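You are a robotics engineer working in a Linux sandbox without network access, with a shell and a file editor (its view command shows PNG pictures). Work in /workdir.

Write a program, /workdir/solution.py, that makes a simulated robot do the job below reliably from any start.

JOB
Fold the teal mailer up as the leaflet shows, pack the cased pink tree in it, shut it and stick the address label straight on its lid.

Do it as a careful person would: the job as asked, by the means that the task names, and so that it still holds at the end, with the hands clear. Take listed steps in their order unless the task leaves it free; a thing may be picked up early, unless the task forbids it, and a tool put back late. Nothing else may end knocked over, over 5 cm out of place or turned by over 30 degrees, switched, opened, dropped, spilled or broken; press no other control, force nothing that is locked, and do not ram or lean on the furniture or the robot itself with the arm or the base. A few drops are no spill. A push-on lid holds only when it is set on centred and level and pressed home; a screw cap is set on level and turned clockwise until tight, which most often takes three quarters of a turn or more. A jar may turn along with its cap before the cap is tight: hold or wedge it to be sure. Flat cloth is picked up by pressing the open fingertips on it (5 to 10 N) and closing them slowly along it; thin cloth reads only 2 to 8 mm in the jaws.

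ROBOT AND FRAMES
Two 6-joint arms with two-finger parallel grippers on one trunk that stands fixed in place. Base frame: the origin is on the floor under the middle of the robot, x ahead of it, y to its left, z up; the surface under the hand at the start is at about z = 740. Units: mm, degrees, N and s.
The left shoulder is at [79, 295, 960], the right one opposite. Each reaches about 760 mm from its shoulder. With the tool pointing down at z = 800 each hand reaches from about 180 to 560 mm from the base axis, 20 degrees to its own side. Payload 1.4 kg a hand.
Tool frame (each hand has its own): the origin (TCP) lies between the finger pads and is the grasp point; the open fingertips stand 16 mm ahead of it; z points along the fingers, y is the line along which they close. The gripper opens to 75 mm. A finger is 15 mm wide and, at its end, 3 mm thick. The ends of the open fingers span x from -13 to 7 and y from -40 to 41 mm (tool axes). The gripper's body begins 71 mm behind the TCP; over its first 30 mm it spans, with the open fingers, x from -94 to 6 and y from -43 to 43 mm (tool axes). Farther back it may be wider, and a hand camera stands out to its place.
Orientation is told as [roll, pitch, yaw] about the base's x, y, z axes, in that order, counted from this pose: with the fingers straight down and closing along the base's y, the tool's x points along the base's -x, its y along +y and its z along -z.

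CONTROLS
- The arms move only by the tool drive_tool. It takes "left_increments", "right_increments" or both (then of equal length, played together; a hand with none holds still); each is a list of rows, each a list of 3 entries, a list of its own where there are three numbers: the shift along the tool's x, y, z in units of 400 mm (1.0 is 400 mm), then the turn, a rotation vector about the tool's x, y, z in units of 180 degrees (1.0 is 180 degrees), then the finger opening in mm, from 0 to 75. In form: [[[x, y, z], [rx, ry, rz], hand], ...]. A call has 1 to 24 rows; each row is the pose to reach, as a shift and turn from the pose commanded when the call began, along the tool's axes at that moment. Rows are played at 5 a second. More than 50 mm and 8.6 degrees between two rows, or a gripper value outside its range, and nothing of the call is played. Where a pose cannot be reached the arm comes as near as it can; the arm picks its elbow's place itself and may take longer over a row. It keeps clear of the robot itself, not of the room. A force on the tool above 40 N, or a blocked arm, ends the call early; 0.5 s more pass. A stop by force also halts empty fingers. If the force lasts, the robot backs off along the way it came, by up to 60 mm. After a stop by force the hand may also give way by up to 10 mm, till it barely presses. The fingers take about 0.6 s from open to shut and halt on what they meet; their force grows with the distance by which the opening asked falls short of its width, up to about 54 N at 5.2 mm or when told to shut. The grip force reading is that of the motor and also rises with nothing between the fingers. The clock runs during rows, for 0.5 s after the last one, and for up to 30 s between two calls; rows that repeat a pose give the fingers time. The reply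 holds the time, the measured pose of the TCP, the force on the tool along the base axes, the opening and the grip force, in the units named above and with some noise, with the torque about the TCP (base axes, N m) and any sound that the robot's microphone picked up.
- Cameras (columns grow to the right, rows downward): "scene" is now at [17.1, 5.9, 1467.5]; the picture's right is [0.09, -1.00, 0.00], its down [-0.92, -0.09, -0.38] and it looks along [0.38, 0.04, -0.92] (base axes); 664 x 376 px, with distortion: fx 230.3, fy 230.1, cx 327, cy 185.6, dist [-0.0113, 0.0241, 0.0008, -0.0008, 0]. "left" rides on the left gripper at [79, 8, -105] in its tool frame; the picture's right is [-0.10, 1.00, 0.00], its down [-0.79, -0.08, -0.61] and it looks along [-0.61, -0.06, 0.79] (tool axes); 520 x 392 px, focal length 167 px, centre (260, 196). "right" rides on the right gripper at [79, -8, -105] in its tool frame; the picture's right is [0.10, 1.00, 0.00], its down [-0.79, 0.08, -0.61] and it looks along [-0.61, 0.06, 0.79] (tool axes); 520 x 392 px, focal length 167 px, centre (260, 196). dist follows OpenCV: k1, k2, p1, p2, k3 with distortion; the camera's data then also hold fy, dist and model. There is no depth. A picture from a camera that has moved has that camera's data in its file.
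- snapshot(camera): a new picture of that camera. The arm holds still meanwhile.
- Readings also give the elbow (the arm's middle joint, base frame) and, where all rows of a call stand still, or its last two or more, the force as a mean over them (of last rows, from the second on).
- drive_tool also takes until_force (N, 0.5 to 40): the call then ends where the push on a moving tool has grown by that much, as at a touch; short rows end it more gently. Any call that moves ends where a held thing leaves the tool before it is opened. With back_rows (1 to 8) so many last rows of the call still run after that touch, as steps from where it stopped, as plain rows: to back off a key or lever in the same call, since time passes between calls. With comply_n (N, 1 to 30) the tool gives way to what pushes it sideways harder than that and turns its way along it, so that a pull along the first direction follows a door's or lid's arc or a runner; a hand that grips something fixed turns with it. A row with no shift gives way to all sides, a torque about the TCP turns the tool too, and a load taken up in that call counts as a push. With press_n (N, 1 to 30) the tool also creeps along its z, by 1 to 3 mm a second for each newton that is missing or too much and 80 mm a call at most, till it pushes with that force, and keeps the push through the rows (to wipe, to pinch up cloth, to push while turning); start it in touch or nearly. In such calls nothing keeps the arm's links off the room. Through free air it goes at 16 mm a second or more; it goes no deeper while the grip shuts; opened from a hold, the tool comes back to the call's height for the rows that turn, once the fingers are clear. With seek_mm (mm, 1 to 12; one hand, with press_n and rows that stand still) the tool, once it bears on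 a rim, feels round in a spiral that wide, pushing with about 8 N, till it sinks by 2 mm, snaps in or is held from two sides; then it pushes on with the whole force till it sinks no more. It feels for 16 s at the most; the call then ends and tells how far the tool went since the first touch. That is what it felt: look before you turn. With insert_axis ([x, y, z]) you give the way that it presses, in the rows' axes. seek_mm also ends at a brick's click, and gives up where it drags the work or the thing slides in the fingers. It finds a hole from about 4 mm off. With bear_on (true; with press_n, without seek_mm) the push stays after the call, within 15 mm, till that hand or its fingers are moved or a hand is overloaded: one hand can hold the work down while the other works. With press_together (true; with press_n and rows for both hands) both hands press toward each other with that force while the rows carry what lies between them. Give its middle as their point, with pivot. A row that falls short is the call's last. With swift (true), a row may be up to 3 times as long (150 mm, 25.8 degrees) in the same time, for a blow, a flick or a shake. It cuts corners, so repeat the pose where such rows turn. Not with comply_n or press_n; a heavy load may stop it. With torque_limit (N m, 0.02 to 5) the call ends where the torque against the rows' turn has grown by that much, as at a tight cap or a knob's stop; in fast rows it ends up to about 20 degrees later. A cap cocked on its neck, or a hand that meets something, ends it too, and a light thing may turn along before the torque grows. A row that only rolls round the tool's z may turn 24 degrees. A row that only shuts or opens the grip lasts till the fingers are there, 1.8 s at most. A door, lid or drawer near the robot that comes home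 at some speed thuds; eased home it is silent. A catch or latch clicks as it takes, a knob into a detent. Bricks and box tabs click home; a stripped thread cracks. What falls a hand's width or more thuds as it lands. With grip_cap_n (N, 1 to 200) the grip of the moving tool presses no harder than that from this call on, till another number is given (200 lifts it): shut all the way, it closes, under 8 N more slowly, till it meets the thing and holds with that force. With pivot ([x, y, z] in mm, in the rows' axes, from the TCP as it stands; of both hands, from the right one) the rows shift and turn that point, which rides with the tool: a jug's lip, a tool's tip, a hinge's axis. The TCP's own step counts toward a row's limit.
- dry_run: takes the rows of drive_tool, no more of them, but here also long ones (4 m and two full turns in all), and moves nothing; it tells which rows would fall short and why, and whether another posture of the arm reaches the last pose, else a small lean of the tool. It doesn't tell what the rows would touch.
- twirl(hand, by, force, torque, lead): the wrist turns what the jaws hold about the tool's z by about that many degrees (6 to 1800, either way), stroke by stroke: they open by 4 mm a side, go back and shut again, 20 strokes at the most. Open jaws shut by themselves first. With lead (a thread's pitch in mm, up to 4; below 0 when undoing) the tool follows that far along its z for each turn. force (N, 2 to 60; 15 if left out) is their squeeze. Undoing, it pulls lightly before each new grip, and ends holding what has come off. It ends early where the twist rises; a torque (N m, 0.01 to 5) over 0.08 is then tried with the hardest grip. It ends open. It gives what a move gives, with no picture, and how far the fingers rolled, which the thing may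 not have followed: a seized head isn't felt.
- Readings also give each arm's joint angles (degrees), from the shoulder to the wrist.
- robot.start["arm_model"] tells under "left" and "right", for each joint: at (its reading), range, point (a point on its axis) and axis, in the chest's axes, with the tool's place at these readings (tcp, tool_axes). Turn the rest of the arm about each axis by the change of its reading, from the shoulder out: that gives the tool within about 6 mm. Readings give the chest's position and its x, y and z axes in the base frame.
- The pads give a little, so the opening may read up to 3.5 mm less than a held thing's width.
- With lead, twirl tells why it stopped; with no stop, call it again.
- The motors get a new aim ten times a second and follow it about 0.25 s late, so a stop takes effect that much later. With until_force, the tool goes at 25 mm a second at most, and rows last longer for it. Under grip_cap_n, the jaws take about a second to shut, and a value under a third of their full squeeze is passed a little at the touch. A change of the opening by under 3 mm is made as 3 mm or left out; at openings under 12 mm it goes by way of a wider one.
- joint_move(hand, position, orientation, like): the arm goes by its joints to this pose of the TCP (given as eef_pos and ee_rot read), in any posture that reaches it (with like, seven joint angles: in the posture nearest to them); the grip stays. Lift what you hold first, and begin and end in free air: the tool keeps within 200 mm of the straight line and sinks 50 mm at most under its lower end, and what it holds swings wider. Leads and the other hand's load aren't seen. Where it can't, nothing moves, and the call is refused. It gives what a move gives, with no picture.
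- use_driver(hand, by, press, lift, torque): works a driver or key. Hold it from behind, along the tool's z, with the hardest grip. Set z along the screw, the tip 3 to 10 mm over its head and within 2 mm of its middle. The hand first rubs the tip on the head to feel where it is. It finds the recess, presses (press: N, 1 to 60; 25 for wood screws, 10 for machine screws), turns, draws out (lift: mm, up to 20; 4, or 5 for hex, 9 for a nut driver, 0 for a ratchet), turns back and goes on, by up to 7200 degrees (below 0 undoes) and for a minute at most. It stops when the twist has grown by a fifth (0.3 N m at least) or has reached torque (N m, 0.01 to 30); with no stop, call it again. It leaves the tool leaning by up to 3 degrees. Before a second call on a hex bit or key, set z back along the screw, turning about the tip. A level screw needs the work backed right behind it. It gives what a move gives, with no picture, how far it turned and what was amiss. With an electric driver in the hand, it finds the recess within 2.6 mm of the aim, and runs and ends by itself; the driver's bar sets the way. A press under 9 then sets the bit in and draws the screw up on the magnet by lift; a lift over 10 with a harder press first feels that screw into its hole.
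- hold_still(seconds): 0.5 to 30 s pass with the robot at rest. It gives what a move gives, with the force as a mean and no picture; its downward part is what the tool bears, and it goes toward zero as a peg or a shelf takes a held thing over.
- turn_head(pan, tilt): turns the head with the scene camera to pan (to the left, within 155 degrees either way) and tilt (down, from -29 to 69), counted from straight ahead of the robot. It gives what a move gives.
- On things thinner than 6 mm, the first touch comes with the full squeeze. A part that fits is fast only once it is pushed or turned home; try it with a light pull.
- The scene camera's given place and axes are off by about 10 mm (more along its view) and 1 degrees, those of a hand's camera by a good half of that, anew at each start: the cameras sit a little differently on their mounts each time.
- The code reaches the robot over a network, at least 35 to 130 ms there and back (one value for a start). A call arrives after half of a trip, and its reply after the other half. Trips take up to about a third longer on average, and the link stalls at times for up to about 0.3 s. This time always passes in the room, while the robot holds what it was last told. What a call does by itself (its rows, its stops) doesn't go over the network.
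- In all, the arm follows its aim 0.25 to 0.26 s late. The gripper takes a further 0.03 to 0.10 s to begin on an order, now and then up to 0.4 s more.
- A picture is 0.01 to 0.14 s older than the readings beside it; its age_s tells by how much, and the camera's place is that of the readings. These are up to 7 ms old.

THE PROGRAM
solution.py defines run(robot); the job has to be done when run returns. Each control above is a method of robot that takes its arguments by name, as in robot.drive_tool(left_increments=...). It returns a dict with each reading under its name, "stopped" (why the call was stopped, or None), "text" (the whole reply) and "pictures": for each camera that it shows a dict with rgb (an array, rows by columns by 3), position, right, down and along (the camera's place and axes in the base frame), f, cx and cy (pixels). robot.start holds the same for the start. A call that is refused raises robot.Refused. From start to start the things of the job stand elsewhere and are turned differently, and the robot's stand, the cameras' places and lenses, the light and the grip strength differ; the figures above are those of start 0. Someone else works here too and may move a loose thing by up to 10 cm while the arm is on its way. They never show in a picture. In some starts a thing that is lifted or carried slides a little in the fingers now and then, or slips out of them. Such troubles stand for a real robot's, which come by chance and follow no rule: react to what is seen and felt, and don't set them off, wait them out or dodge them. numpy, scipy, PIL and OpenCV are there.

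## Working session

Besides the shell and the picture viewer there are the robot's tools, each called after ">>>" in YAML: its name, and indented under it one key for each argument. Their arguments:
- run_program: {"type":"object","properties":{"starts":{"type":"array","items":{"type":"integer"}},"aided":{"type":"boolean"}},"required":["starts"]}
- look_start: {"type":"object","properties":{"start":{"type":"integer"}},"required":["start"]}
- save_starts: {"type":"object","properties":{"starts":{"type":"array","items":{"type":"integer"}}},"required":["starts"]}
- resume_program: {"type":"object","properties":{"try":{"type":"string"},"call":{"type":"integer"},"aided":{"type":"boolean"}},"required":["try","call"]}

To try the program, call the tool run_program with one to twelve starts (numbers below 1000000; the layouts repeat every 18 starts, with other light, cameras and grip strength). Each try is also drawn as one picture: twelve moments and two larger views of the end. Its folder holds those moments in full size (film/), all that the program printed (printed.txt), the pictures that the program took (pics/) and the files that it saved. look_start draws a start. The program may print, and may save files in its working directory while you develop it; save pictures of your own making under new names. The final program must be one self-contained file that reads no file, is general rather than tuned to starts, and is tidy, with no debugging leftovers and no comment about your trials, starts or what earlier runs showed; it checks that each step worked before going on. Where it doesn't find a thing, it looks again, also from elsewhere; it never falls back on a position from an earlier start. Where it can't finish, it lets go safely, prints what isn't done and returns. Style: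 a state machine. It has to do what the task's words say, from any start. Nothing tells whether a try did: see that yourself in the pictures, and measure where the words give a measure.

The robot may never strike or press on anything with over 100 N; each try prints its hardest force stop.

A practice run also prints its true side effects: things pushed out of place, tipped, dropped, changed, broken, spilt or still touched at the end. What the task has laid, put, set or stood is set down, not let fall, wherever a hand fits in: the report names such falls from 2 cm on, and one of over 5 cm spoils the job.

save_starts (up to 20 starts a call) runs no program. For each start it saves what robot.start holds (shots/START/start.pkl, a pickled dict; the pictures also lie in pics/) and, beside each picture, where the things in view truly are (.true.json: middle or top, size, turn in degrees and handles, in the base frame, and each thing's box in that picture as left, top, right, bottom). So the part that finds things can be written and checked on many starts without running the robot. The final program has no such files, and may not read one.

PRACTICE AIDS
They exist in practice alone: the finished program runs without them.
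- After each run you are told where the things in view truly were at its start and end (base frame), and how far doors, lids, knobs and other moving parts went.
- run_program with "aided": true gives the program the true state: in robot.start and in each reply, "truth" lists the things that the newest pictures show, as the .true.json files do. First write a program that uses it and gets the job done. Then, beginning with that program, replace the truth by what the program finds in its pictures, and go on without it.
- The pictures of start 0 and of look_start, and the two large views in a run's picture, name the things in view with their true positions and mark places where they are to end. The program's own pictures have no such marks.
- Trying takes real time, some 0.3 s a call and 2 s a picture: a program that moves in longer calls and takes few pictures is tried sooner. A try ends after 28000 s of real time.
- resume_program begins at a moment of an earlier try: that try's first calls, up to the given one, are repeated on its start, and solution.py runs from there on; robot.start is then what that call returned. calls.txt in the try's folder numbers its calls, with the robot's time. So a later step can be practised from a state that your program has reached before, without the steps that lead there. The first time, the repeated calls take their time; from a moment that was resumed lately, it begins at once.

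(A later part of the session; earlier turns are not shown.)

```bash
cd /workdir; ls; wc -l src/* dev/*.py; cat src/a_geom.py src/b_mailer.py
```

```text
dev
pics
runs
shots
solution.py
src
start0
w
      0 src/__pycache__
    204 src/a_geom.py
    100 src/b_mailer.py
    254 src/c_sight.py
    103 src/d_belief.py
    168 src/dd_room.py
    334 src/e_body.py
    163 src/f_plan.py
    181 src/g_paths.py
    231 src/h_hands.py
     67 src/i_case.py
    111 src/j_mover.py
      7 dev/crop.py
    114 dev/ex.py
     36 dev/exp_calib.py
    104 dev/h.py
     59 dev/kin.py
     88 dev/lib0.py
    109 dev/model.py
     15 dev/mont.py
    118 dev/see.py
     21 dev/t1.py
     18 dev/t10.py
     17 dev/t11.py
     14 dev/t12.py
     17 dev/t13.py
     15 dev/t14.py
     25 dev/t15.py
      9 dev/t16.py
     28 dev/t17.py
     12 dev/t18.py
     27 dev/t19.py
     20 dev/t2.py
     18 dev/t20.py
     19 dev/t21.py
     17 dev/t22.py
      8 dev/t23.py
     10 dev/t24.py
      8 dev/t25.py
      8 dev/t26.py
      9 dev/t27.py
      9 dev/t28.py
      9 dev/t3.py
     30 dev/t4.py
     11 dev/t5.py
     22 dev/t6.py
     42 dev/t7.py
     20 dev/t8.py
     34 dev/t9.py
     16 dev/top.py
     34 dev/vis0.py
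     22 dev/x1.py
      6 dev/x10.py
     17 dev/x11.py
      7 dev/x12.py
     26 dev/x2.py
     17 dev/x3.py
     11 dev/x4.py
     12 dev/x5.py
     34 dev/x6.py
     16 dev/x7.py
     12 dev/x8.py
     21 dev/x9.py
   3314 total
import numpy as np
from scipy.spatial.transform import Rotation

# ---------------------------------------------------------------------------
# Poses: 4 x 4 matrices in mm and degrees; every function takes stacks of them
# ---------------------------------------------------------------------------

TABLE = 740.0
DOWN = np.diag([-1.0, 1.0, -1.0, 1.0])


def vec(*parts):
    return np.stack(np.broadcast_arrays(*parts), -1).astype(float)


def norm(v):
    return np.linalg.norm(v, axis=-1)


def unit(v):
    return v / np.maximum(norm(v), 1e-9)[..., None]


def sind(a):
    return np.sin(np.radians(a))


def cosd(a):
    return np.cos(np.radians(a))


def atand(y, x):
    return np.degrees(np.arctan2(y, x))


def wrap(a, period=360):
    return (a + period / 2) % period - period / 2


def shift(*p):
    p = np.asarray(p[0], float) if len(p) == 1 else vec(*p)
    M = np.tile(np.eye(4), p.shape[:-1] + (1, 1))
    M[..., :3, 3] = p
    return M


def spin(*v):
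    """Turn by a rotation vector."""
    v = np.asarray(v[0], float) if len(v) == 1 else vec(*v)
    M = shift(0 * v)
    if v.size:
        M[..., :3, :3] = Rotation.from_rotvec(np.radians(v).reshape(-1, 3)).as_matrix().reshape(v.shape + (3,))
    return M


def rotvec(M):
    v = Rotation.from_matrix(M[..., :3, :3].reshape(-1, 3, 3)).as_rotvec(degrees=True)
    return v.reshape(M.shape[:-2] + (3,))


def nudge(d, about=(0, 0, 0)):
    """Shift by d[:3] and turn by d[3:6] about a point."""
    return shift(d[..., :3] + about) @ spin(d[..., 3:6]) @ shift(-np.asarray(about, float))


def inv(M):
    return np.linalg.inv(M)


def apply(M, p):
    return np.einsum('...ij,...j->...i', M[..., :3, :3], np.asarray(p, float)) + M[..., :3, 3]


def carry(M, points):
    """Every point by every pose."""
    return points @ np.swapaxes(M[..., :3, :3], -1, -2) + M[..., None, :3, 3]


def blend(A, B, t):
    t = np.asarray(t, float)[..., None]
    return shift(t * (B[:3, 3] - A[:3, 3])) @ A @ spin(t * rotvec(inv(A) @ B))


def on_table(x, y, yaw):
    return shift(x, y, TABLE) @ spin(0, 0, yaw)


def spot(M):
    """x, y and yaw of a pose."""
    return vec(M[..., 0, 3], M[..., 1, 3], atand(M[..., 1, 0], M[..., 0, 0]))


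# ---------------------------------------------------------------------------
# The arms
# ---------------------------------------------------------------------------

SIDE = {'left': 1, 'right': -1}
HAND = {1: 'left', -1: 'right'}
OTHER = {'left': 'right', 'right': 'left'}
Q_MIN = np.array([-148, -88, 2, -88, 2, -118.0])
Q_MAX = np.array([173, 118, 175, 88, 178, 118.0])
STIFFNESS = np.array([75, 75, 77, 10.5, 10.8, 10.5])     # N m / rad of the motors
FLEX = np.array([0, 0.05, 0.06, 0.15, 0.3, 0.1])        # degrees / N m behind the encoders
FRICTION = np.array([0.08, 0.25, 0.18, 0.1, 0.12, 0.1])  # degrees that a joint trails
MASSES = [(1.2, (0, 0, 140)), (1.0, (130, 0, 50)), (0.45, (20, 0, -50)), (0.4, (0, 0, -30)),
          (0.55, (-35, 0, -75))]
UPPER_ARM, FOREARM, FOREARM_RISE = 264.0, np.hypot(245, 60), atand(60, 245)
WRIST_CENTRE = np.array([-44, 0, -166.3])


def shoulder(hand):
    return np.array([60, 300 * SIDE[hand], 960.0])


def links(hand, q):
    """Frames of the upper arm, the forearm, the two wrist links and the tool."""
    s, q = SIDE[hand], np.moveaxis(q, -1, 0)
    upper = shift(shoulder(hand)) @ spin(0, 0, -s * q[0]) @ shift(20, 0, 0) @ spin(0, q[1], 0)
    fore = upper @ shift(0, 0, UPPER_ARM) @ spin(0, q[2] - 90, 0)
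    wrist = fore @ shift(245, 0, 60) @ spin(0, q[3] - 90, 0)
    yoke = wrist @ shift(0, 0, -74) @ spin(s * (q[4] - 90), 0, 0)
    return upper, fore, wrist, yoke, yoke @ spin(0, 0, s * q[5]) @ DOWN @ shift(-WRIST_CENTRE)


def forward(hand, q):
    return links(hand, q)[-1]


def inverse(hand, M):
    """Joint angles for a tool pose; far outside their range where there are none."""
    w = apply(M, WRIST_CENTRE) - shoulder(hand)
    heading = atand(w[..., 1], w[..., 0])
    R = spin(0, 0, -heading) @ M @ DOWN
    pitch, twist = atand(R[..., 0, 2], R[..., 2, 2]), atand(R[..., 1, 0], R[..., 1, 1])
    roll = -np.degrees(np.arcsin(np.clip(R[..., 1, 2], -1, 1)))
    out, up = norm(w[..., :2]) - 20 + 74 * sind(pitch), w[..., 2] + 74 * cosd(pitch)
    span = np.hypot(out, up)
    k = (UPPER_ARM ** 2 + span ** 2 - FOREARM ** 2) / (2 * UPPER_ARM * span)
    lift = atand(out, up) - np.degrees(np.arccos(np.clip(k, -1, 1)))
    droop = FOREARM_RISE - atand(up - UPPER_ARM * cosd(lift), out - UPPER_ARM * sind(lift))
    elbow = droop - lift + 90 - 500 * np.maximum(k - 1, 0)
    s = SIDE[hand]
    return vec(-s * heading, lift, elbow, pitch - droop + 90, 90 + s * roll, s * twist)


def joint_margin(q):
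    """Degrees to the nearest joint limit; a stretched elbow counts as one."""
    stretch = (q[..., 2] - FOREARM_RISE - 12) / 2
    return np.minimum(np.minimum(q - Q_MIN, Q_MAX - q).min(-1), stretch)


def levers(hand, q, point, count=6):
    """Metres that a point moves per radian of each joint."""
    s = SIDE[hand]
    F = links(hand, q)
    axes = [np.array([0, 0, -s]), F[0][..., :3, 1], F[1][..., :3, 1], F[2][..., :3, 1],
            s * F[3][..., :3, 0], s * F[3][..., :3, 2]]
    origins = [shoulder(hand)] + [F[i][..., :3, 3] for i in (0, 1, 2, 3, 3)]
    return np.stack([np.cross(a, point - o) * (i < count) / 1000
                     for i, (a, o) in enumerate(zip(axes, origins))], -2)


def weight_torque(hand, q):
    return sum(9.81 * mass * levers(hand, q, apply(F, centre), i + 2)[..., 2]
               for i, (F, (mass, centre)) in enumerate(zip(links(hand, q), MASSES)))


# Points of the tool: the middle of the shut fingertips, their corner on the camera's side, and the pads' middle.
TIP, HEEL, PAD = np.array([-1, 0, 16.0]), np.array([5, 0, 16.0]), np.array([-5, 0, 0.0])


def posed(point, yaw=0, pitch=0, roll=0, at=TIP):
    """Tool pose with its point `at` on `point`. Unturned, the fingers point down and close along y
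    with the camera toward -x; pitch leans the hand toward +x and roll toward -y."""
    return shift(point) @ spin(0, 0, yaw) @ spin(roll, 0, 0) @ spin(0, pitch, 0) @ DOWN @ shift(-at)


FINGER_BALLS = np.array([(x, y, z, r) for z, y, r, xs in (
    (13, 0, 3.5, (3, -5)), (5, 0, 4.5, (2, -7, -14)), (-6, 1, 6, (1, -10, -21)),
    (-19, 3, 8, (0, -14, -27)), (-34, 6, 10, (-2, -20, -37)), (-52, 11, 13, (-4, -24, -44, -64)))
    for x in xs], float)
BODY_BALLS = np.array(
    [(x, y, -74, 15) for x in (-6, -31, -56, -81) for y in (-31, -10, 10, 31)]
    + [(-82, 0, -93, 17)] + [(-44, 0, z, 33) for z in (-105, -135, -165)]
    + [(x, 0, -113, 13) for x in (0, 20, 40, 60)] + [(86, 0, -114, 25)], float)
ARM_BALLS = [np.array([(0, 0, z, 48) for z in (50, 100, 155, 210, 264)], float),
             np.array([(x, 0, 57, 42) for x in (10, 60, 110, 160, 205)], float),
             np.array([(5, 0, -8, 48), (45, 0, -74, 35), (78, 0, -74, 35)], float)]
FINGERS = 2 * len(FINGER_BALLS)


RADII = np.concatenate([FINGER_BALLS, FINGER_BALLS, BODY_BALLS, *ARM_BALLS])[:, 3]
HAND_BALLS = FINGERS + len(BODY_BALLS)


def hand_balls(M, gap):
    fingers = [carry(M @ shift(0, s * np.asarray(gap) / 2, 0), FINGER_BALLS[:, :3] * (1, s, 1)) for s in (1, -1)]
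    return np.concatenate([*fingers, carry(M, BODY_BALLS[:, :3])], -2)


def arm_balls(hand, q, gap):
    """Centres and radii of balls that cover an arm, the fingers first."""
    F = links(hand, q)
    return np.concatenate([hand_balls(F[-1], gap)] + [carry(M, b[:, :3]) for M, b in zip(F, ARM_BALLS)], -2), RADII
import cv2
from a_geom import *

# ---------------------------------------------------------------------------
# The mailer. Its frame lies on the table under the middle of its bottom, x toward the lid.
# ---------------------------------------------------------------------------

CARD, WALL = 2.6, 60.5   # thickness of the card, height of a finished side


class Panel:
    """A flat piece of card that turns about a crease on its parent; angles count from flat."""

    def __init__(self, name, parent, pivot, axis, outline, holes=()):
        self.name, self.parent = name, parent
        self.pivot, self.axis = np.array([*pivot, CARD / 2]), np.array([*axis, 0.0])
        self.rings = [np.array(ring, float) for ring in (outline, *holes)]
        hull = cv2.convexHull(self.rings[0].astype(np.float32))[:, 0].astype(float)
        step = unit(np.roll(hull, -1, 0) - hull)
        normal = np.c_[step[:, 1], -step[:, 0]]
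        self.sides = np.c_[normal, 0 * hull[:, 0], -(normal * hull).sum(1)]
        self.planes = np.vstack([(0, 0, 1, -CARD), (0, 0, -1, 0), self.sides])
        self.corners = np.c_[hull, np.full(len(hull), CARD / 2)]


def cut_blank():
    def both(half):
        return half + [(x, -y) for x, y in half[::-1]]

    def arc(x, y, r, angles):
        return [(x + r * cosd(a), y + r * sind(a)) for a in angles]

    slots = [[(a * 18.6, b * 78.2), (a * 43.3, b * 78.2), (a * 43.3, b * 82.9), (a * 18.6, b * 82.9)]
             for a in (1, -1) for b in (1, -1)]
    notch, round_end = arc(-116.6, 0, 11, (15, 40, 65, 90)), arc(265.5, 54, 17, (90, 67, 45, 22, 0))
    panels = [
        Panel('bottom', None, (0, 0), (0, 0), both([(-59, 88), (59, 88)]), slots),
        Panel('front', 'bottom', (-59, 0), (0, 1), both(notch + [(-116.6, 84.7), (-59, 84.7)])),
        Panel('back', 'bottom', (59, 0), (0, -1), both([(59, 84.7), (117, 84.7)])),
        Panel('lid', 'back', (117, 0), (0, -1), both([(117, 76.5), (231.5, 76.5)])),
        Panel('tuck', 'lid', (231.5, 0), (0, -1), both([(231.5, 71)] + round_end))]
    ear = [(61.9, 84.7), (61.9, 134), (65.5, 138.1), (98, 138.1), (107.8, 123), (111.8, 112), (114.5, 84.7)]
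    wing = [(119, 76.5), (121.7, 87.5), (126.3, 95), (131.5, 100.8), (168, 124.9), (207.6, 124.7), (224.6, 76.5)]
    for side, s in SIDE.items():
        for name, parent, crease, outline in (
                ('front ear', 'front', 84.7, [(-x, y) for x, y in ear]),
                ('back ear', 'back', 84.7, ear),
                ('outer', 'bottom', 88.2, [(-59.2, 88), (-59.2, 145.5), (59.2, 145.5), (59.2, 88)]),
                ('top', f'{side} outer', 146.1, [(-55.3, 145.5), (-55.3, 152.5), (55.3, 152.5), (55.3, 145.5)]),
                ('inner', f'{side} top', 153, [(-55.3, 152.5), (-52.5, 208.5), (52.5, 208.5), (55.3, 152.5)]),
                ('wing', 'lid', 76.5, wing)):
            panels.append(Panel(f'{side} {name}', parent, (0, s * crease), (s, 0),
                                [(x, s * y) for x, y in outline]))
    return panels


PANELS = cut_blank()
INDEX = {panel.name: i for i, panel in enumerate(PANELS)}
RIDES_ON = np.eye(len(PANELS), dtype=bool)
for _i, _panel in enumerate(PANELS[1:], 1):
    RIDES_ON[_i] |= RIDES_ON[INDEX[_panel.parent]]


def folded(folds):
    """Poses of all panels, each from its place in the flat blank, for these crease angles."""
    own = (shift([p.pivot for p in PANELS]) @ spin(np.array([p.axis for p in PANELS]) * folds[:, None])
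           @ shift([-p.pivot for p in PANELS]))
    for i, panel in enumerate(PANELS[1:], 1):
        own[i] = own[INDEX[panel.parent]] @ own[i]
    return own


def card_distance(frames, points):
    """Distance from points to each panel, the panels first."""
    result = []
    for panel, M in zip(PANELS, inv(frames)):
        local = apply(M, points)
        beside = (local @ panel.sides[:, :3].T + panel.sides[:, 3]).max(-1)
        above = abs(local[..., 2] - CARD / 2) - CARD / 2
        result.append(np.hypot(np.maximum(beside, 0), np.maximum(above, 0)))
    return np.array(result)


def rim_samples(step=3.0):
    """Points along the rims of the panels, with their outward normals, panels and rings."""
    rows = []
    for i, panel in enumerate(PANELS):
        for r, ring in enumerate(panel.rings):
            ends = np.roll(ring, -1, 0)
            outward = np.sign((ring[:, 0] * ends[:, 1] - ring[:, 1] * ends[:, 0]).sum()) * (-1 if r else 1)
            for a, b in zip(ring, ends):
                length, t = norm(b - a), unit(b - a)
                count = max(1, int((length - 2) / step))
                for d in (np.arange(count) + 0.5) / count * max(length - 2, 0) + min(1, length / 2):
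                    rows.append((*(a + t * d), 0, outward * t[1], -outward * t[0], 0, i, r))
    rows = np.array(rows)
    return rows[:, :3], rows[:, 3:6], rows[:, 6].astype(int), rows[:, 7] > 0


RIM, RIM_NORMAL, RIM_PANEL, RIM_IN_SLOT = rim_samples()wc: src/__pycache__: Is a directory
```

```bash
cd /workdir; cat src/d_belief.py src/dd_room.py src/e_body.py
```

```text
from c_sight import *

# ---------------------------------------------------------------------------
# What is believed about the arms, the cameras and the mailer: one Kalman filter
# ---------------------------------------------------------------------------

PLATE = np.array([(1, 0, 0, -165), (-1, 0, 0, -80), (0, 1, 0, -410), (0, -1, 0, -410), (0, 0, 1, -852),
                  (0, 0, -1, 785)], float)   # the plate that carries both arms


class Belief:
    JOINTS = {'left': slice(0, 6), 'right': slice(6, 12)}
    SEAT = {'left': slice(12, 18), 'right': slice(18, 24)}
    STAND, SCENE, BOX, FOLDS = slice(24, 30), slice(30, 36), slice(36, 42), slice(42, 42 + len(PANELS))

    def __init__(self):
        sigma = np.r_[2 * [1.5, 1.5, 1.5, 2, 2, 2], 2 * [1.5, 1.5, 1.5, 0.3, 0.3, 0.3], 5, 5, 5, 0.5, 0.7, 0.5,
                      10, 10, 14, 1, 1, 1, 20, 20, 0.1, 0.03, 0.03, 4, np.full(len(PANELS), 0.2)]
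        self.x, self.P = np.zeros(len(sigma)), np.diag(sigma ** 2)
        self.x[self.STAND][4] = -0.6
        self.anchor = on_table(0, 0, 0)

    def seat(self, hand, x):
        return nudge(x[..., self.STAND], (60, 0, 960)) @ nudge(x[..., self.SEAT[hand]], shoulder(hand))

    def links_at(self, hand, q, load, x=None):
        """The angles that the links truly have at the readings q."""
        x = self.x if x is None else x
        return q + x[..., self.JOINTS[hand]] - FLEX * (weight_torque(hand, q) + load)

    def tool(self, hand, q, load=0, x=None):
        x = self.x if x is None else x
        return self.seat(hand, x) @ forward(hand, self.links_at(hand, q, load, x))

    def joints(self, hand, M):
        """The readings at which the unloaded tool truly has the pose M."""
        q = inverse(hand, inv(self.seat(hand, self.x)) @ M) - self.x[self.JOINTS[hand]]
        return q + FLEX * weight_torque(hand, q)

    def balls(self, hand, q, gap, load=0):
        centres, radii = arm_balls(hand, self.links_at(hand, q, load), gap)
        return apply(self.seat(hand, self.x), centres), radii

    def scene(self, given, x=None):
        return given @ nudge((self.x if x is None else x)[..., self.SCENE])

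    def box_at(self, x):
        return self.anchor @ nudge(x[..., self.BOX])

    @property
    def box(self):
        return self.box_at(self.x)

    @property
    def folds(self):
        return self.x[self.FOLDS]

    def fold(self, name):
        return self.folds[INDEX[name]]

    def reset(self, index, value, sigma):
        self.x[index], self.P[index, :], self.P[:, index] = value, 0, 0
        self.P[index, index] = np.square(sigma)

    def expect_fold(self, name, angle, sigma):
        self.reset(self.FOLDS.start + INDEX[name], angle, sigma)

    def doubt(self, scale=1.0):
        """Creases that have been bent creep, and the mailer is easily nudged."""
        bent = np.minimum(abs(self.folds), 50)
        bent[INDEX['lid']] = bent[INDEX['back']] / 2
        index = np.r_[self.BOX, self.FOLDS]
        self.P[index, index] += np.square(scale * np.r_[0.15, 0.15, 0, 0, 0, 0.1, 0.1 + bent / 35])

    def expect_box(self, pose=None, slide=0.0, turn=0.0, tilt=0.05):
        """The mailer may have moved on the table, to about this pose."""
        self.anchor = on_table(*spot(self.box if pose is None else pose))
        index = self.BOX.start + np.arange(6)
        self.x[index] = 0
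        self.P[index, index] += np.square([slide, slide, 0, 0, 0, turn])
        self.reset(index[2:5], 0, [0.1 + tilt, tilt, tilt])

    def fit(self, view, camera_at, balls, riding, noise):
        """Fit the mailer to a picture. camera_at(x) is the camera's pose for states x;
        balls hide things, and those marked riding move with the camera."""
        states = self.x + 1e-3 * np.vstack([0 * self.x, np.eye(len(self.x))])
        cameras = inv(self.box_at(states)) @ camera_at(states)
        about = apply(cameras[0], (0, 0, 120))
        moves = cameras[1:] @ inv(cameras[0])
        H = np.c_[1e3 * (apply(moves, about) - about), 1e3 * rotvec(moves), np.eye(len(self.x))[:, self.FOLDS]].T
        prior = H @ self.P @ H.T + np.diag(np.r_[noise, np.full(len(PANELS), 0.2)] ** 2)
        centres = apply(inv(self.box), balls[0])

        def hiders(moved):
            return np.where(riding[:, None], apply(moved, centres), centres), balls[1]

        fit = Fit(view, cameras[0], self.folds, prior, about, hiders)
        fit.gain, fit.prior = self.P @ H.T @ inv(prior), prior
        return fit

    def accept(self, fit):
        self.x = self.x + fit.gain @ fit.change
        self.P = self.P - fit.gain @ (fit.prior - fit.spread) @ fit.gain.T
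from functools import cached_property
from scipy import ndimage
from d_belief import *

# ---------------------------------------------------------------------------
# The other things on the table
# ---------------------------------------------------------------------------

CASE = np.array([100.0, 52.0, 41.0])
LABEL, LABEL_HEIGHT = np.array([86.0, 56.0]), 75.0


def grid(*axes):
    return vec(*[g.ravel() for g in np.meshgrid(*axes, indexing='ij')])


def outline(half_x, half_y, z, count=8):
    t = np.linspace(-0.9, 0.9, count)
    return np.vstack([grid(t * half_x, (-half_y, half_y), [z]), grid((-half_x, half_x), t * half_y, [z])])


class Tints:
    """Maps of how much each pixel of a picture has of a quality."""

    def __init__(self, view):
        self.view = view
        self.red, self.green, self.blue = np.moveaxis(view.rgb / np.maximum(view.light, 25)[..., None], 2, 0)

    @cached_property
    def pink(self):
        return np.clip(np.minimum(4 * (self.red - self.green), 8 * (self.blue - self.green) + 0.8), 0, 1)

    @cached_property
    def brown(self):
        return np.clip(np.minimum(3 * (self.red - self.blue) - 0.3, 8 * (self.green - self.blue)), 0, 1)

    @cached_property
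    def teal(self):
        return np.clip(4 * (np.minimum(self.green, self.blue) - self.red) - 0.4, 0, 1)

    @cached_property
    def gaudy(self):
        """Coloured, but neither teal nor green."""
        return np.clip(5 * (np.maximum(self.red, self.blue - 0.2) - np.minimum(self.green, self.blue)) - 0.8, 0, 1)

    @cached_property
    def bright(self):
        """The logarithm of the brightness; teal does not count as dark."""
        return np.log(self.view.light + 1.5 * np.maximum(self.view.teal - 8, 0) + 10)

    @cached_property
    def line(self):
        """Darker than both its sides."""
        around = cv2.morphologyEx(self.view.light, cv2.MORPH_CLOSE, np.ones((7, 7), np.uint8))
        return np.clip(2 * (1 - self.view.light / np.maximum(around, 20)), 0, 1)


class Pattern:
    """How a thing looks: parts of (tint, weight, points in its frame), and the score that makes it sure."""

    def __init__(self, enough, *parts):
        self.enough, self.parts = enough, parts

    def score(self, tints, camera, poses):
        total = 0
        for tint, weight, points in self.parts:
            pixels = tints.view.project(camera, carry(poses, points))
            values = ndimage.map_coordinates(getattr(tints, tint), pixels.T[::-1], order=1, mode='nearest')
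            total = total + weight * values.mean(0) - (~tints.view.shows(pixels, 0)).mean(-1) * 0.3
        return total

    def find(self, tints, camera, spots, step=(8, 8, 10)):
        """The best pose on the table near any of the spots (x, y, yaw), or None."""
        if not len(spots):
            return None
        scores = np.concatenate([self.score(tints, camera, on_table(*part.T))
                                 for part in np.array_split(spots, 1 + len(spots) // 5000)])
        best = spots[np.argsort(scores)[-12:]]
        around = grid(*3 * [(0, -1, 1)]) * step
        for scale in np.repeat((0.5, 0.25, 0.12, 0.05), 3):
            tries = best[:, None] + scale * around
            scores = self.score(tints, camera, on_table(*tries.reshape(-1, 3).T)).reshape(len(best), -1)
            best = tries[np.arange(len(best)), scores.argmax(1)]
        self.last = scores.max()
        return on_table(*best[scores.max(1).argmax()]) if scores.max() > self.enough else None


def label_edges(reach):
    return [('bright', 0.5, outline(*(LABEL / 2 - reach), LABEL_HEIGHT)),
            ('bright', -0.5, outline(*(LABEL / 2 + reach), LABEL_HEIGHT))]


TREE = Pattern(1.0, ('pink', 0.8, grid((14, 24, 34), (-10, 0, 10), [24])),
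               ('brown', 0.8, grid((-37, -31), (-10, 0, 10), [22])), ('line', 1.2, outline(48.5, 24.5, 3, 12)),
               ('gaudy', -1.5, outline(62, 40, 20)), ('gaudy', -0.7, grid((-15, -5), (-14, 14), [22])))
FEEDER = Pattern(0.6, *label_edges(4), ('bright', 0.5, grid((-30, 0, 30), (-15, 15), [LABEL_HEIGHT])),
                 ('bright', -0.25, grid((58, 88), (-45, 0, 45), [LABEL_HEIGHT])),
                 ('bright', -0.25, grid((0, 30), (-45, 45), [LABEL_HEIGHT])),
                 ('teal', -1, outline(55, 40, LABEL_HEIGHT)))
LEAFLET = Pattern(0.6, ('bright', 1, grid([5], np.linspace(-200, 200, 21), [3])),
                  ('bright', -1, grid([-6], np.linspace(-200, 200, 21), [0])),
                  ('teal', 0.4, grid((30, 40), (90, 105, 120), [45])),
                  ('teal', 0.4, grid((25, 45), (-65, -85, -140), [45])),
                  ('teal', -2, grid((-5, 5), np.linspace(-200, 200, 21), [3])),
                  ('teal', -1, grid((30, 40), (-190, -20, 20, 190), [45])))


def block(pose, low, high):
    """The planes that bound a box."""
    return np.c_[np.vstack([np.eye(3), -np.eye(3)]), np.r_[-np.array(high), low]] @ inv(pose)


def find_tree(view, camera):
    tints, cells = Tints(view), grid(np.arange(150, 800, 7.0), np.arange(-450, 560, 7.0), [TABLE + 24])
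    pixels = view.project(camera, cells)
    seen = view.shows(pixels) & (apply(inv(camera), cells)[:, 2] > 20)
    crowns = cells[seen & (sample(cv2.blur(tints.pink, (5, 5)), pixels[None])[0] > 0.3), None]
    yaws = np.arange(0, 360, 10)
    return TREE.find(tints, camera, vec(crowns[..., 0] - 24 * cosd(yaws), crowns[..., 1] - 24 * sind(yaws),
                                        yaws).reshape(-1, 3))


class Room:
    """What stands on the table, from a picture of the scene. Things that were not found are None."""

    CELL = 4.0

    def __init__(self, view, camera):
        tints = Tints(view)
        self.tree = find_tree(view, camera)
        self.feeder = FEEDER.find(tints, camera, grid(np.arange(220, 760, 10.0), np.arange(-520, 520, 10.0),
                                                      np.arange(-60, 61, 15)))
        self.leaflet = LEAFLET.find(tints, camera, grid(np.arange(520, 860, 6.0), np.arange(-240, 241, 20.0),
                                                        np.arange(-30, 31, 2)), (6, 20, 2))
        xs, ys = np.arange(0, 900, self.CELL), np.arange(-800, 800, self.CELL)
        cells = grid(xs, ys, [TABLE]).reshape(len(xs), len(ys), 3)
        brown, teal, gaudy = (top_view(view, camera, image, cells)[0] for image in (tints.brown, tints.teal, tints.gaudy))
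        middle = (abs(cells[..., 1]) < 300) & (teal < 0.3)
        floor = ((brown > 0.3) & middle).sum(1) > 0.6 * middle.sum(1)
        self.edge = max([185.0, *xs[floor & (xs < 450)]])
        clutter = (gaudy > 0.3) & (cells[..., 0] > self.edge + 8) & (cells[..., 0] < 760)
        if self.tree is not None:
            clutter &= (abs(apply(inv(self.tree), cells)[..., :2]) > CASE[:2] / 2 + 22).any(-1)
        low = ndimage.binary_opening(ndimage.binary_closing(clutter, np.ones((2, 2))), np.ones((5, 5)))
        tall = ndimage.binary_opening(clutter & (brown > 0.3), np.ones((16, 12)))
        self.clutter = [(self.CELL * ndimage.distance_transform_edt(~mask) - 4, TABLE + height)
                        for mask, height in ((low, 68), (tall, 220)) if mask.any()]

    def obstacles(self, points, tree=True):
        """Distance of points from the things on the table."""
        bodies = []
        if self.feeder is not None:
            bodies += [block(self.feeder, (-22, -60, 0), (102, 60, 77)), block(self.feeder, (-45, -30, 68), (0, 30, 77))]
        if self.leaflet is not None:
            bodies.append(block(self.leaflet @ spin(0, 33, 0), (-3, -230, -99), (300, 230, 420)))
        if tree and self.tree is not None:
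            bodies.append(block(self.tree, (-52, -28, 0), (52, 28, 42)))
        result = np.full(points.shape[:-1], 999.0)
        for planes in bodies:
            result = np.minimum(result, (points @ planes[:, :3].T + planes[:, 3]).max(-1))
        for field, top in self.clutter:
            i, j = np.moveaxis(np.clip(np.rint((points[..., :2] + (0, 800)) / self.CELL).astype(int), 0,
                                       np.array(field.shape) - 1), -1, 0)
            result = np.minimum(result, np.hypot(np.maximum(field[i, j], 0), np.maximum(points[..., 2] - top, 0)))
        return result

    def distance(self, points):
        return np.minimum(self.obstacles(points), points[..., 2] - TABLE)
from contextlib import suppress
from scipy.sparse import csgraph, csr_array
from scipy.spatial.distance import cdist
from dd_room import *

# ---------------------------------------------------------------------------
# Moving the arms to true poses, and looking
# ---------------------------------------------------------------------------

RAISED = np.array([-20, -5, 90, 75, 90, 0.0])   # joint angles of an arm that is high over the table


class Trouble(Exception):
    """A step has not gone as it should."""


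class Slip(Trouble):
    """What a hand held has left it."""


class Stroke:
    """Poses for a tool to pass, with its opening and the force that its point `at` exerts at each."""

    def __init__(self, poses, gap=None, force=(0, 0, 0), at=None):
        self.poses, self.at = np.reshape(poses, (-1, 4, 4)), at
        self.gaps = None if gap is None else np.broadcast_to(gap, len(self.poses))
        self.forces = np.broadcast_to(force, (len(self.poses), 3))


class Arm:
    def __init__(self, hand, start):
        self.hand, self.gap, self.held = hand, 75.0, np.zeros((0, 4))
        self.read(start)
        self.adopt()
        self.given_mount = inv(self.measured) @ View(start['pictures'][hand]).given
        self.mount = self.given_mount

    def read(self, reply):
        R = Rotation.from_euler('xyz', reply[f'{self.hand}_ee_rot'], degrees=True)
        self.measured = shift(reply[f'{self.hand}_eef_pos']) @ spin(R.as_rotvec(degrees=True)) @ DOWN
        self.q = inverse(self.hand, self.measured)
        self.opening = reply[f'{self.hand}_finger_gap']

    def adopt(self):
        """Take the measured pose as the commanded one."""
        self.command, self.goal = self.measured, self.q
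        self.force, self.contact, self.lead = np.zeros(3), TIP, np.zeros(6)

    @property
    def load(self):
        """Torques of the motors beyond the arm's weight."""
        return STIFFNESS * np.radians(inverse(self.hand, self.command) - self.q)

    def lead_rows(self, goals):
        """How far each joint's command has to be ahead of it, against friction."""
        leads = []
        for step in np.diff(np.vstack([self.goal, goals]), axis=0):
            moving = abs(step) > 0.02
            self.lead = np.where(moving, np.clip(self.lead + 2 * step, -FRICTION, FRICTION), self.lead)
            leads.append(self.lead)
        return np.array(leads)


def loaded(hand, q, contact, force):
    """The joint commands with which a point of the tool exerts a force while the arm stands at q."""
    torques = (levers(hand, q, apply(forward(hand, q), contact)) @ force[..., None])[..., 0]
    return q + torques * (FLEX + np.degrees(1 / STIFFNESS))


def plate_distance(points):
    return (points @ PLATE[:, :3].T + PLATE[:, 3]).max(-1)


def ball_distance(points, centres, radii):
    flat = points.reshape(-1, 3)
    parts = np.array_split(flat, 1 + len(flat) * len(radii) // 10 ** 6)
    return np.concatenate([(cdist(part, centres) - radii).min(1) for part in parts]).reshape(points.shape[:-1])


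def row_count(A, B, pace, turn):
    return int(np.ceil(max(norm(B[:3, 3] - A[:3, 3]) / pace, norm(rotvec(inv(A) @ B)) / turn, 1e-6)))


class Body:
    """The robot together with what is believed about it and the mailer."""

    def __init__(self, robot):
        self.robot, self.belief, self.room = robot, Belief(), None
        self.arms = {hand: Arm(hand, robot.start) for hand in SIDE}
        self.random, self.clicks = np.random.default_rng(0), 0

    def call(self, control, **arguments):
        try:
            reply = getattr(self.robot, control)(**arguments)
        except self.robot.Refused as refusal:
            raise Trouble(f'{control} was refused: {refusal}')
        if 'time_s' in reply:
            for arm in self.arms.values():
                arm.read(reply)
        self.clicks += sum(line.count('click') for line in reply['text'].splitlines() if line.startswith('heard'))
        return reply

    def tool(self, hand):
        arm = self.arms[hand]
        return self.belief.tool(hand, arm.q, arm.load)

    def aim(self, hand):
        return self.belief.tool(hand, self.arms[hand].goal)

    def balls_at(self, hand, q, gap, load=0):
        """Balls that cover an arm and what it holds."""
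        (centres, radii), held = self.belief.balls(hand, q, gap, load), self.arms[hand].held
        return np.concatenate([centres, carry(self.belief.tool(hand, q, load), held[:, :3])], -2), np.r_[radii, held[:, 3]]

    def balls(self, hand):
        arm = self.arms[hand]
        return self.balls_at(hand, arm.q, max(arm.opening, 0), arm.load)

    def wait(self, seconds):
        for part in np.diff(np.linspace(0, seconds, int(np.ceil(seconds / 30)) + 1)):
            self.call('hold_still', seconds=float(part))

    def play(self, tracks, rest=0, **options):
        """Play rows of (joint goals, openings, forces) for one hand or both; returns the replies' text."""
        commands, gaps = {}, {}
        for hand, (goals, openings, forces) in tracks.items():
            arm = self.arms[hand]
            q = loaded(hand, goals, arm.contact, forces) + arm.lead_rows(goals)
            commands[hand] = np.concatenate([[arm.command], forward(hand, np.clip(q, Q_MIN + 1, Q_MAX - 1))])
            gaps[hand] = np.clip(openings, 0, 75)
            arm.goal, arm.gap, arm.force = goals[-1], gaps[hand][-1], forces[-1]
        rows = []
        for i in range(len(goals)):
            count = max(row_count(C[i], C[i + 1], 48, 8.4) for C in commands.values())
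            rows += [{hand: (blend(C[i], C[i + 1], (k + 1) / count), gaps[hand][i]) for hand, C in commands.items()}
                     for k in range(count)]
        rows += rest * rows[-1:]
        text = ''
        for first in range(0, len(rows), 24):
            chunk = rows[first:first + 24]
            for hand in tracks:
                steps = inv(self.arms[hand].command) @ np.array([row[hand][0] for row in chunk])
                options[f'{hand}_increments'] = [
                    [(step[:3, 3] / 400).tolist(), (rotvec(step) / 180).tolist(), float(row[hand][1])]
                    for step, row in zip(steps, chunk)]
            reply = self.call('drive_tool', **options)
            text += reply['text']
            if reply['stopped'] or 'out of reach' in reply['text']:
                for hand in tracks:
                    self.arms[hand].adopt()
                reason = reply['stopped'] or 'out of reach'
                raise (Slip if 'left the tool' in reason else Trouble)(f'a move ended early: {reason}')
            for hand in tracks:
                self.arms[hand].command = chunk[-1][hand][0]
        return text

    def move(self, strokes, pace=20, turn=5, rest=0, **options):
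        """Move the tools along straight lines through the poses of their strokes."""
        keys = {}
        for hand, stroke in strokes.items():
            arm = self.arms[hand]
            arm.contact = arm.contact if stroke.at is None else stroke.at
            gaps = np.full(len(stroke.poses), arm.gap) if stroke.gaps is None else stroke.gaps
            keys[hand] = (np.concatenate([[self.aim(hand)], stroke.poses]), np.r_[arm.gap, gaps],
                          np.vstack([arm.force, stroke.forces]))
        parts = {hand: [] for hand in keys}
        for i in range(len(stroke.poses)):
            count = max(max(row_count(poses[i], poses[i + 1], pace, turn), int(norm(forces[i + 1] - forces[i]) / 5))
                        for poses, _, forces in keys.values())
            t = np.arange(1, count + 1) / count
            for hand, (poses, gaps, forces) in keys.items():
                goals = self.belief.joints(hand, blend(poses[i], poses[i + 1], t))
                if joint_margin(goals).min() < -6:
                    raise Trouble(f'the {hand} hand cannot follow its path')
                parts[hand].append((goals, gaps[i] + t * (gaps[i + 1] - gaps[i]),
                                    forces[i] + t[:, None] * (forces[i + 1] - forces[i])))
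        return self.play({hand: [np.concatenate(p) for p in zip(*parts[hand])] for hand in parts}, rest, **options)

    def go(self, hand, poses, gap=None, force=(0, 0, 0), at=None, sliding=False, **options):
        """Move one tool. Where card is meant to be sliding in the fingers, a stop for that is passed over."""
        stroke = Stroke(poses, gap, force, at)
        for _ in range(4 * sliding):
            with suppress(Slip):
                return self.move({hand: stroke}, **options)
            stroke = Stroke(stroke.poses[-1], None if gap is None else stroke.gaps[-1], stroke.forces[-1])
        return self.move({hand: stroke}, **options)

    def grip(self, hand, gap, rest=3, **options):
        arm = self.arms[hand]
        return self.play({hand: (arm.goal[None], np.array([gap]), arm.force[None])}, rest, **options)

    def settle(self, hand, pose=None, within=0.8):
        """In free air, trim the command until the fingertips are where they should be."""
        arm = self.arms[hand]
        if pose is not None:
            self.go(hand, pose, rest=1)
        for _ in range(4):
            if norm(apply(arm.measured, TIP) - apply(forward(hand, arm.goal), TIP)) < within:
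                return
            miss = arm.goal - arm.q
            arm.lead = np.clip(arm.lead + miss + 0.5 * FRICTION * np.sign(miss) * (abs(miss) > 0.08), -1.2, 1.2)
            self.grip(hand, arm.gap, rest=1)

    def distances(self, centres, others):
        """Distances of points from the room, the plate and the other arm's balls."""
        room = self.room.distance(centres) if self.room else centres[..., 2] - TABLE
        return room, plate_distance(centres), ball_distance(centres, *others) - 10

    def clearance(self, hand, q, gap):
        """Distances of an arm at the readings q from the mailer, the room, the plate and the other arm."""
        centres, radii = self.balls_at(hand, q, gap)
        card = card_distance(self.belief.box @ folded(self.belief.folds), centres).min(0)
        return (np.stack([card, *self.distances(centres, self.balls(OTHER[hand]))], -2) - radii).min(-1)

    def free_way(self, hand, start, end, gap):
        """Joint angles that lead through free air from one posture to another, by a road map whose roads are
        checked as they are needed. Near its ends the way may be about as tight as they are."""
        ends = np.array([start, end])
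        tight, tools = np.minimum(self.clearance(hand, ends, gap), 25), self.belief.tool(hand, ends)
        marks = np.array([TIP, WRIST_CENTRE])

        def lack(q):
            if not len(q):
                return np.zeros(0)
            away = norm(carry(self.belief.tool(hand, q), marks)[:, None] - carry(tools, marks)).mean(-1)
            needed = np.minimum((tight + away[..., None] / 8).min(1) - 3, 22)
            return np.maximum((needed - self.clearance(hand, q, gap)).max(1), -joint_margin(q))

        def road(a, b):
            return np.linspace(a, b, int(abs(b - a).max() / 1.5) + 2)[1:]

        if lack(road(start, end)).max() <= 0:
            return road(start, end)
        height, lean = grid((15, 40, 90, 150), (0, 0.5, 1)).T[..., None]
        above = shift(0, 0, (1 - lean) * height) @ tools @ shift(0, 0, -lean * height)
        share = np.array([0.15, 0.3, 0.6, 1])[:, None, None]
        nodes = np.vstack([ends, *self.belief.joints(hand, above), *(ends + share * (RAISED - ends)),
                           *(ends + share * (RAISED - ends) * (0, 1, 1, 1, 0, 0))])
        for allowed in (0, 0, 0, 3, 6, 12):
            nodes = nodes[(lack(nodes) <= allowed) | (np.arange(len(nodes)) < 2)]
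            nodes = nodes[np.r_[:min(len(nodes), 40), max(len(nodes) - 40, 40):len(nodes)]]
            lengths, checked = cdist(*2 * [nodes * (1, 1, 1, 0.6, 0.6, 0.4)]) ** 1.2 + 8, set()
            first, second = np.triu_indices(len(nodes), 1)
            for t in (0.5, 0.25, 0.75):
                free = lack(nodes[first] + t * (nodes[second] - nodes[first])) <= allowed
                lengths[first[~free], second[~free]] = lengths[second[~free], first[~free]] = 0
                first, second = first[free], second[free]
            for _ in range(100):
                before, chain = csgraph.dijkstra(lengths, indices=1, return_predecessors=True)[1], [0]
                while chain[-1] not in (1, -9999):
                    chain.append(before[chain[-1]])
                if chain[-1] != 1:
                    break
                for a, b in zip(chain, chain[1:]):
                    if (a, b) not in checked and lack(road(nodes[a], nodes[b])).max() > allowed:
                        lengths[a, b] = lengths[b, a] = 0
                        break
                    checked.add((a, b))
                else:
                    return np.vstack([road(nodes[a], nodes[b]) for a, b in zip(chain, chain[1:])])
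            seeds = ends[self.random.integers(2, size=80)]
            seeds += self.random.random((80, 1)) ** 2 * (nodes[self.random.integers(len(nodes), size=80)] - seeds)
            steps = self.random.normal((0, -0.4, -0.4, 0, 0, 0), 1, seeds.shape) * self.random.uniform(2, 15, (80, 1))
            nodes = np.vstack([nodes, seeds + steps])
        raise Trouble(f'no free way for the {hand} hand')

    def travel(self, hand, pose, gap=None):
        """Take a hand through free air to a pose."""
        arm = self.arms[hand]
        gap = arm.gap if gap is None else gap
        start, end = arm.goal, self.belief.joints(hand, pose)
        if joint_margin(end) < 0:
            raise Trouble(f'the {hand} hand cannot reach its place')
        if gap < arm.gap - 3:
            self.grip(hand, gap, rest=2)
        q = self.free_way(hand, start, end, arm.opening if len(arm.held) else arm.gap)
        tools = forward(hand, np.vstack([start, q]))
        effort = np.cumsum(np.maximum(norm(np.diff(tools[:, :3, 3], axis=0)) / 36,
                                      norm(rotvec(inv(tools[:-1]) @ tools[1:])) / 8))
        marks = np.linspace(0, effort[-1], int(effort[-1]) + 2)[1:]
        q = vec(*[np.interp(marks, np.r_[0, effort], column) for column in np.vstack([start, q]).T])
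        self.play({hand: (q, np.full(len(q), arm.gap), np.zeros((len(q), 3)))}, rest=1)
        if gap != arm.gap:
            self.grip(hand, gap, rest=2)

    def snapshot(self, camera):
        return View(self.call('snapshot', camera=camera)['pictures'][camera])

    def camera(self, name, view, x=None):
        """The true pose of the camera that took a picture just now."""
        if name == 'scene':
            return self.belief.scene(view.given, x)
        arm = self.arms[name]
        return self.belief.tool(name, inverse(name, view.given @ inv(arm.given_mount)), arm.load, x) @ arm.mount

    def fit(self, name, view):
        parts = [self.balls(hand) for hand in SIDE]
        riding = np.concatenate([np.full(len(radii), hand == name) for hand, (_, radii) in zip(SIDE, parts)])
        noise = np.repeat((0.3, 0.03) if name == 'scene' else (0.7, 0.15), 3)
        return self.belief.fit(view, lambda x: self.camera(name, view, x),
                               [np.concatenate(p) for p in zip(*parts)], riding, noise)

    def look(self, name, view=None, guesses=()):
        """Learn from a picture if the mailer fits it. Each guess (crease angles by name) is tried too;
        a poor fit is tried again with more doubt and from other first guesses."""
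        view, belief = view or self.snapshot(name), self.belief
        belief.doubt()
        prior, spread, best = belief.x, belief.P, None
        loose = np.r_[belief.BOX, belief.FOLDS]
        for attempt in range(-len(guesses) - 1, 7):
            if attempt >= 0 and best.share > 0.8:
                break
            belief.x, belief.P = prior.copy(), spread.copy()
            if attempt >= 0:
                belief.doubt(3 + 2 * min(attempt, 4))
            if attempt >= 2:
                belief.x[loose] += self.random.multivariate_normal(0 * loose, belief.P[np.ix_(loose, loose)] / 2)
            if attempt < -1:
                for crease, angle in guesses[attempt + 1].items():
                    belief.expect_fold(crease, angle, 8)
            for _ in range(3):
                fit = self.fit(name, view)
                fit.start, step = (belief.x, belief.P), fit.gain @ fit.change
                if abs(step).max() < 3:
                    break
                belief.x = belief.x + step
            fit.merit = fit.share * fit.agrees.sum() / (1.1 if attempt >= 0 else 1)
            if best is None or fit.merit > best.merit:
                best = fit
        best.good = best.share > 0.55 and best.agrees.sum() > 30
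        belief.x, belief.P = best.start if best.good else (prior, spread)
        if best.good:
            belief.accept(best)
        return best
```

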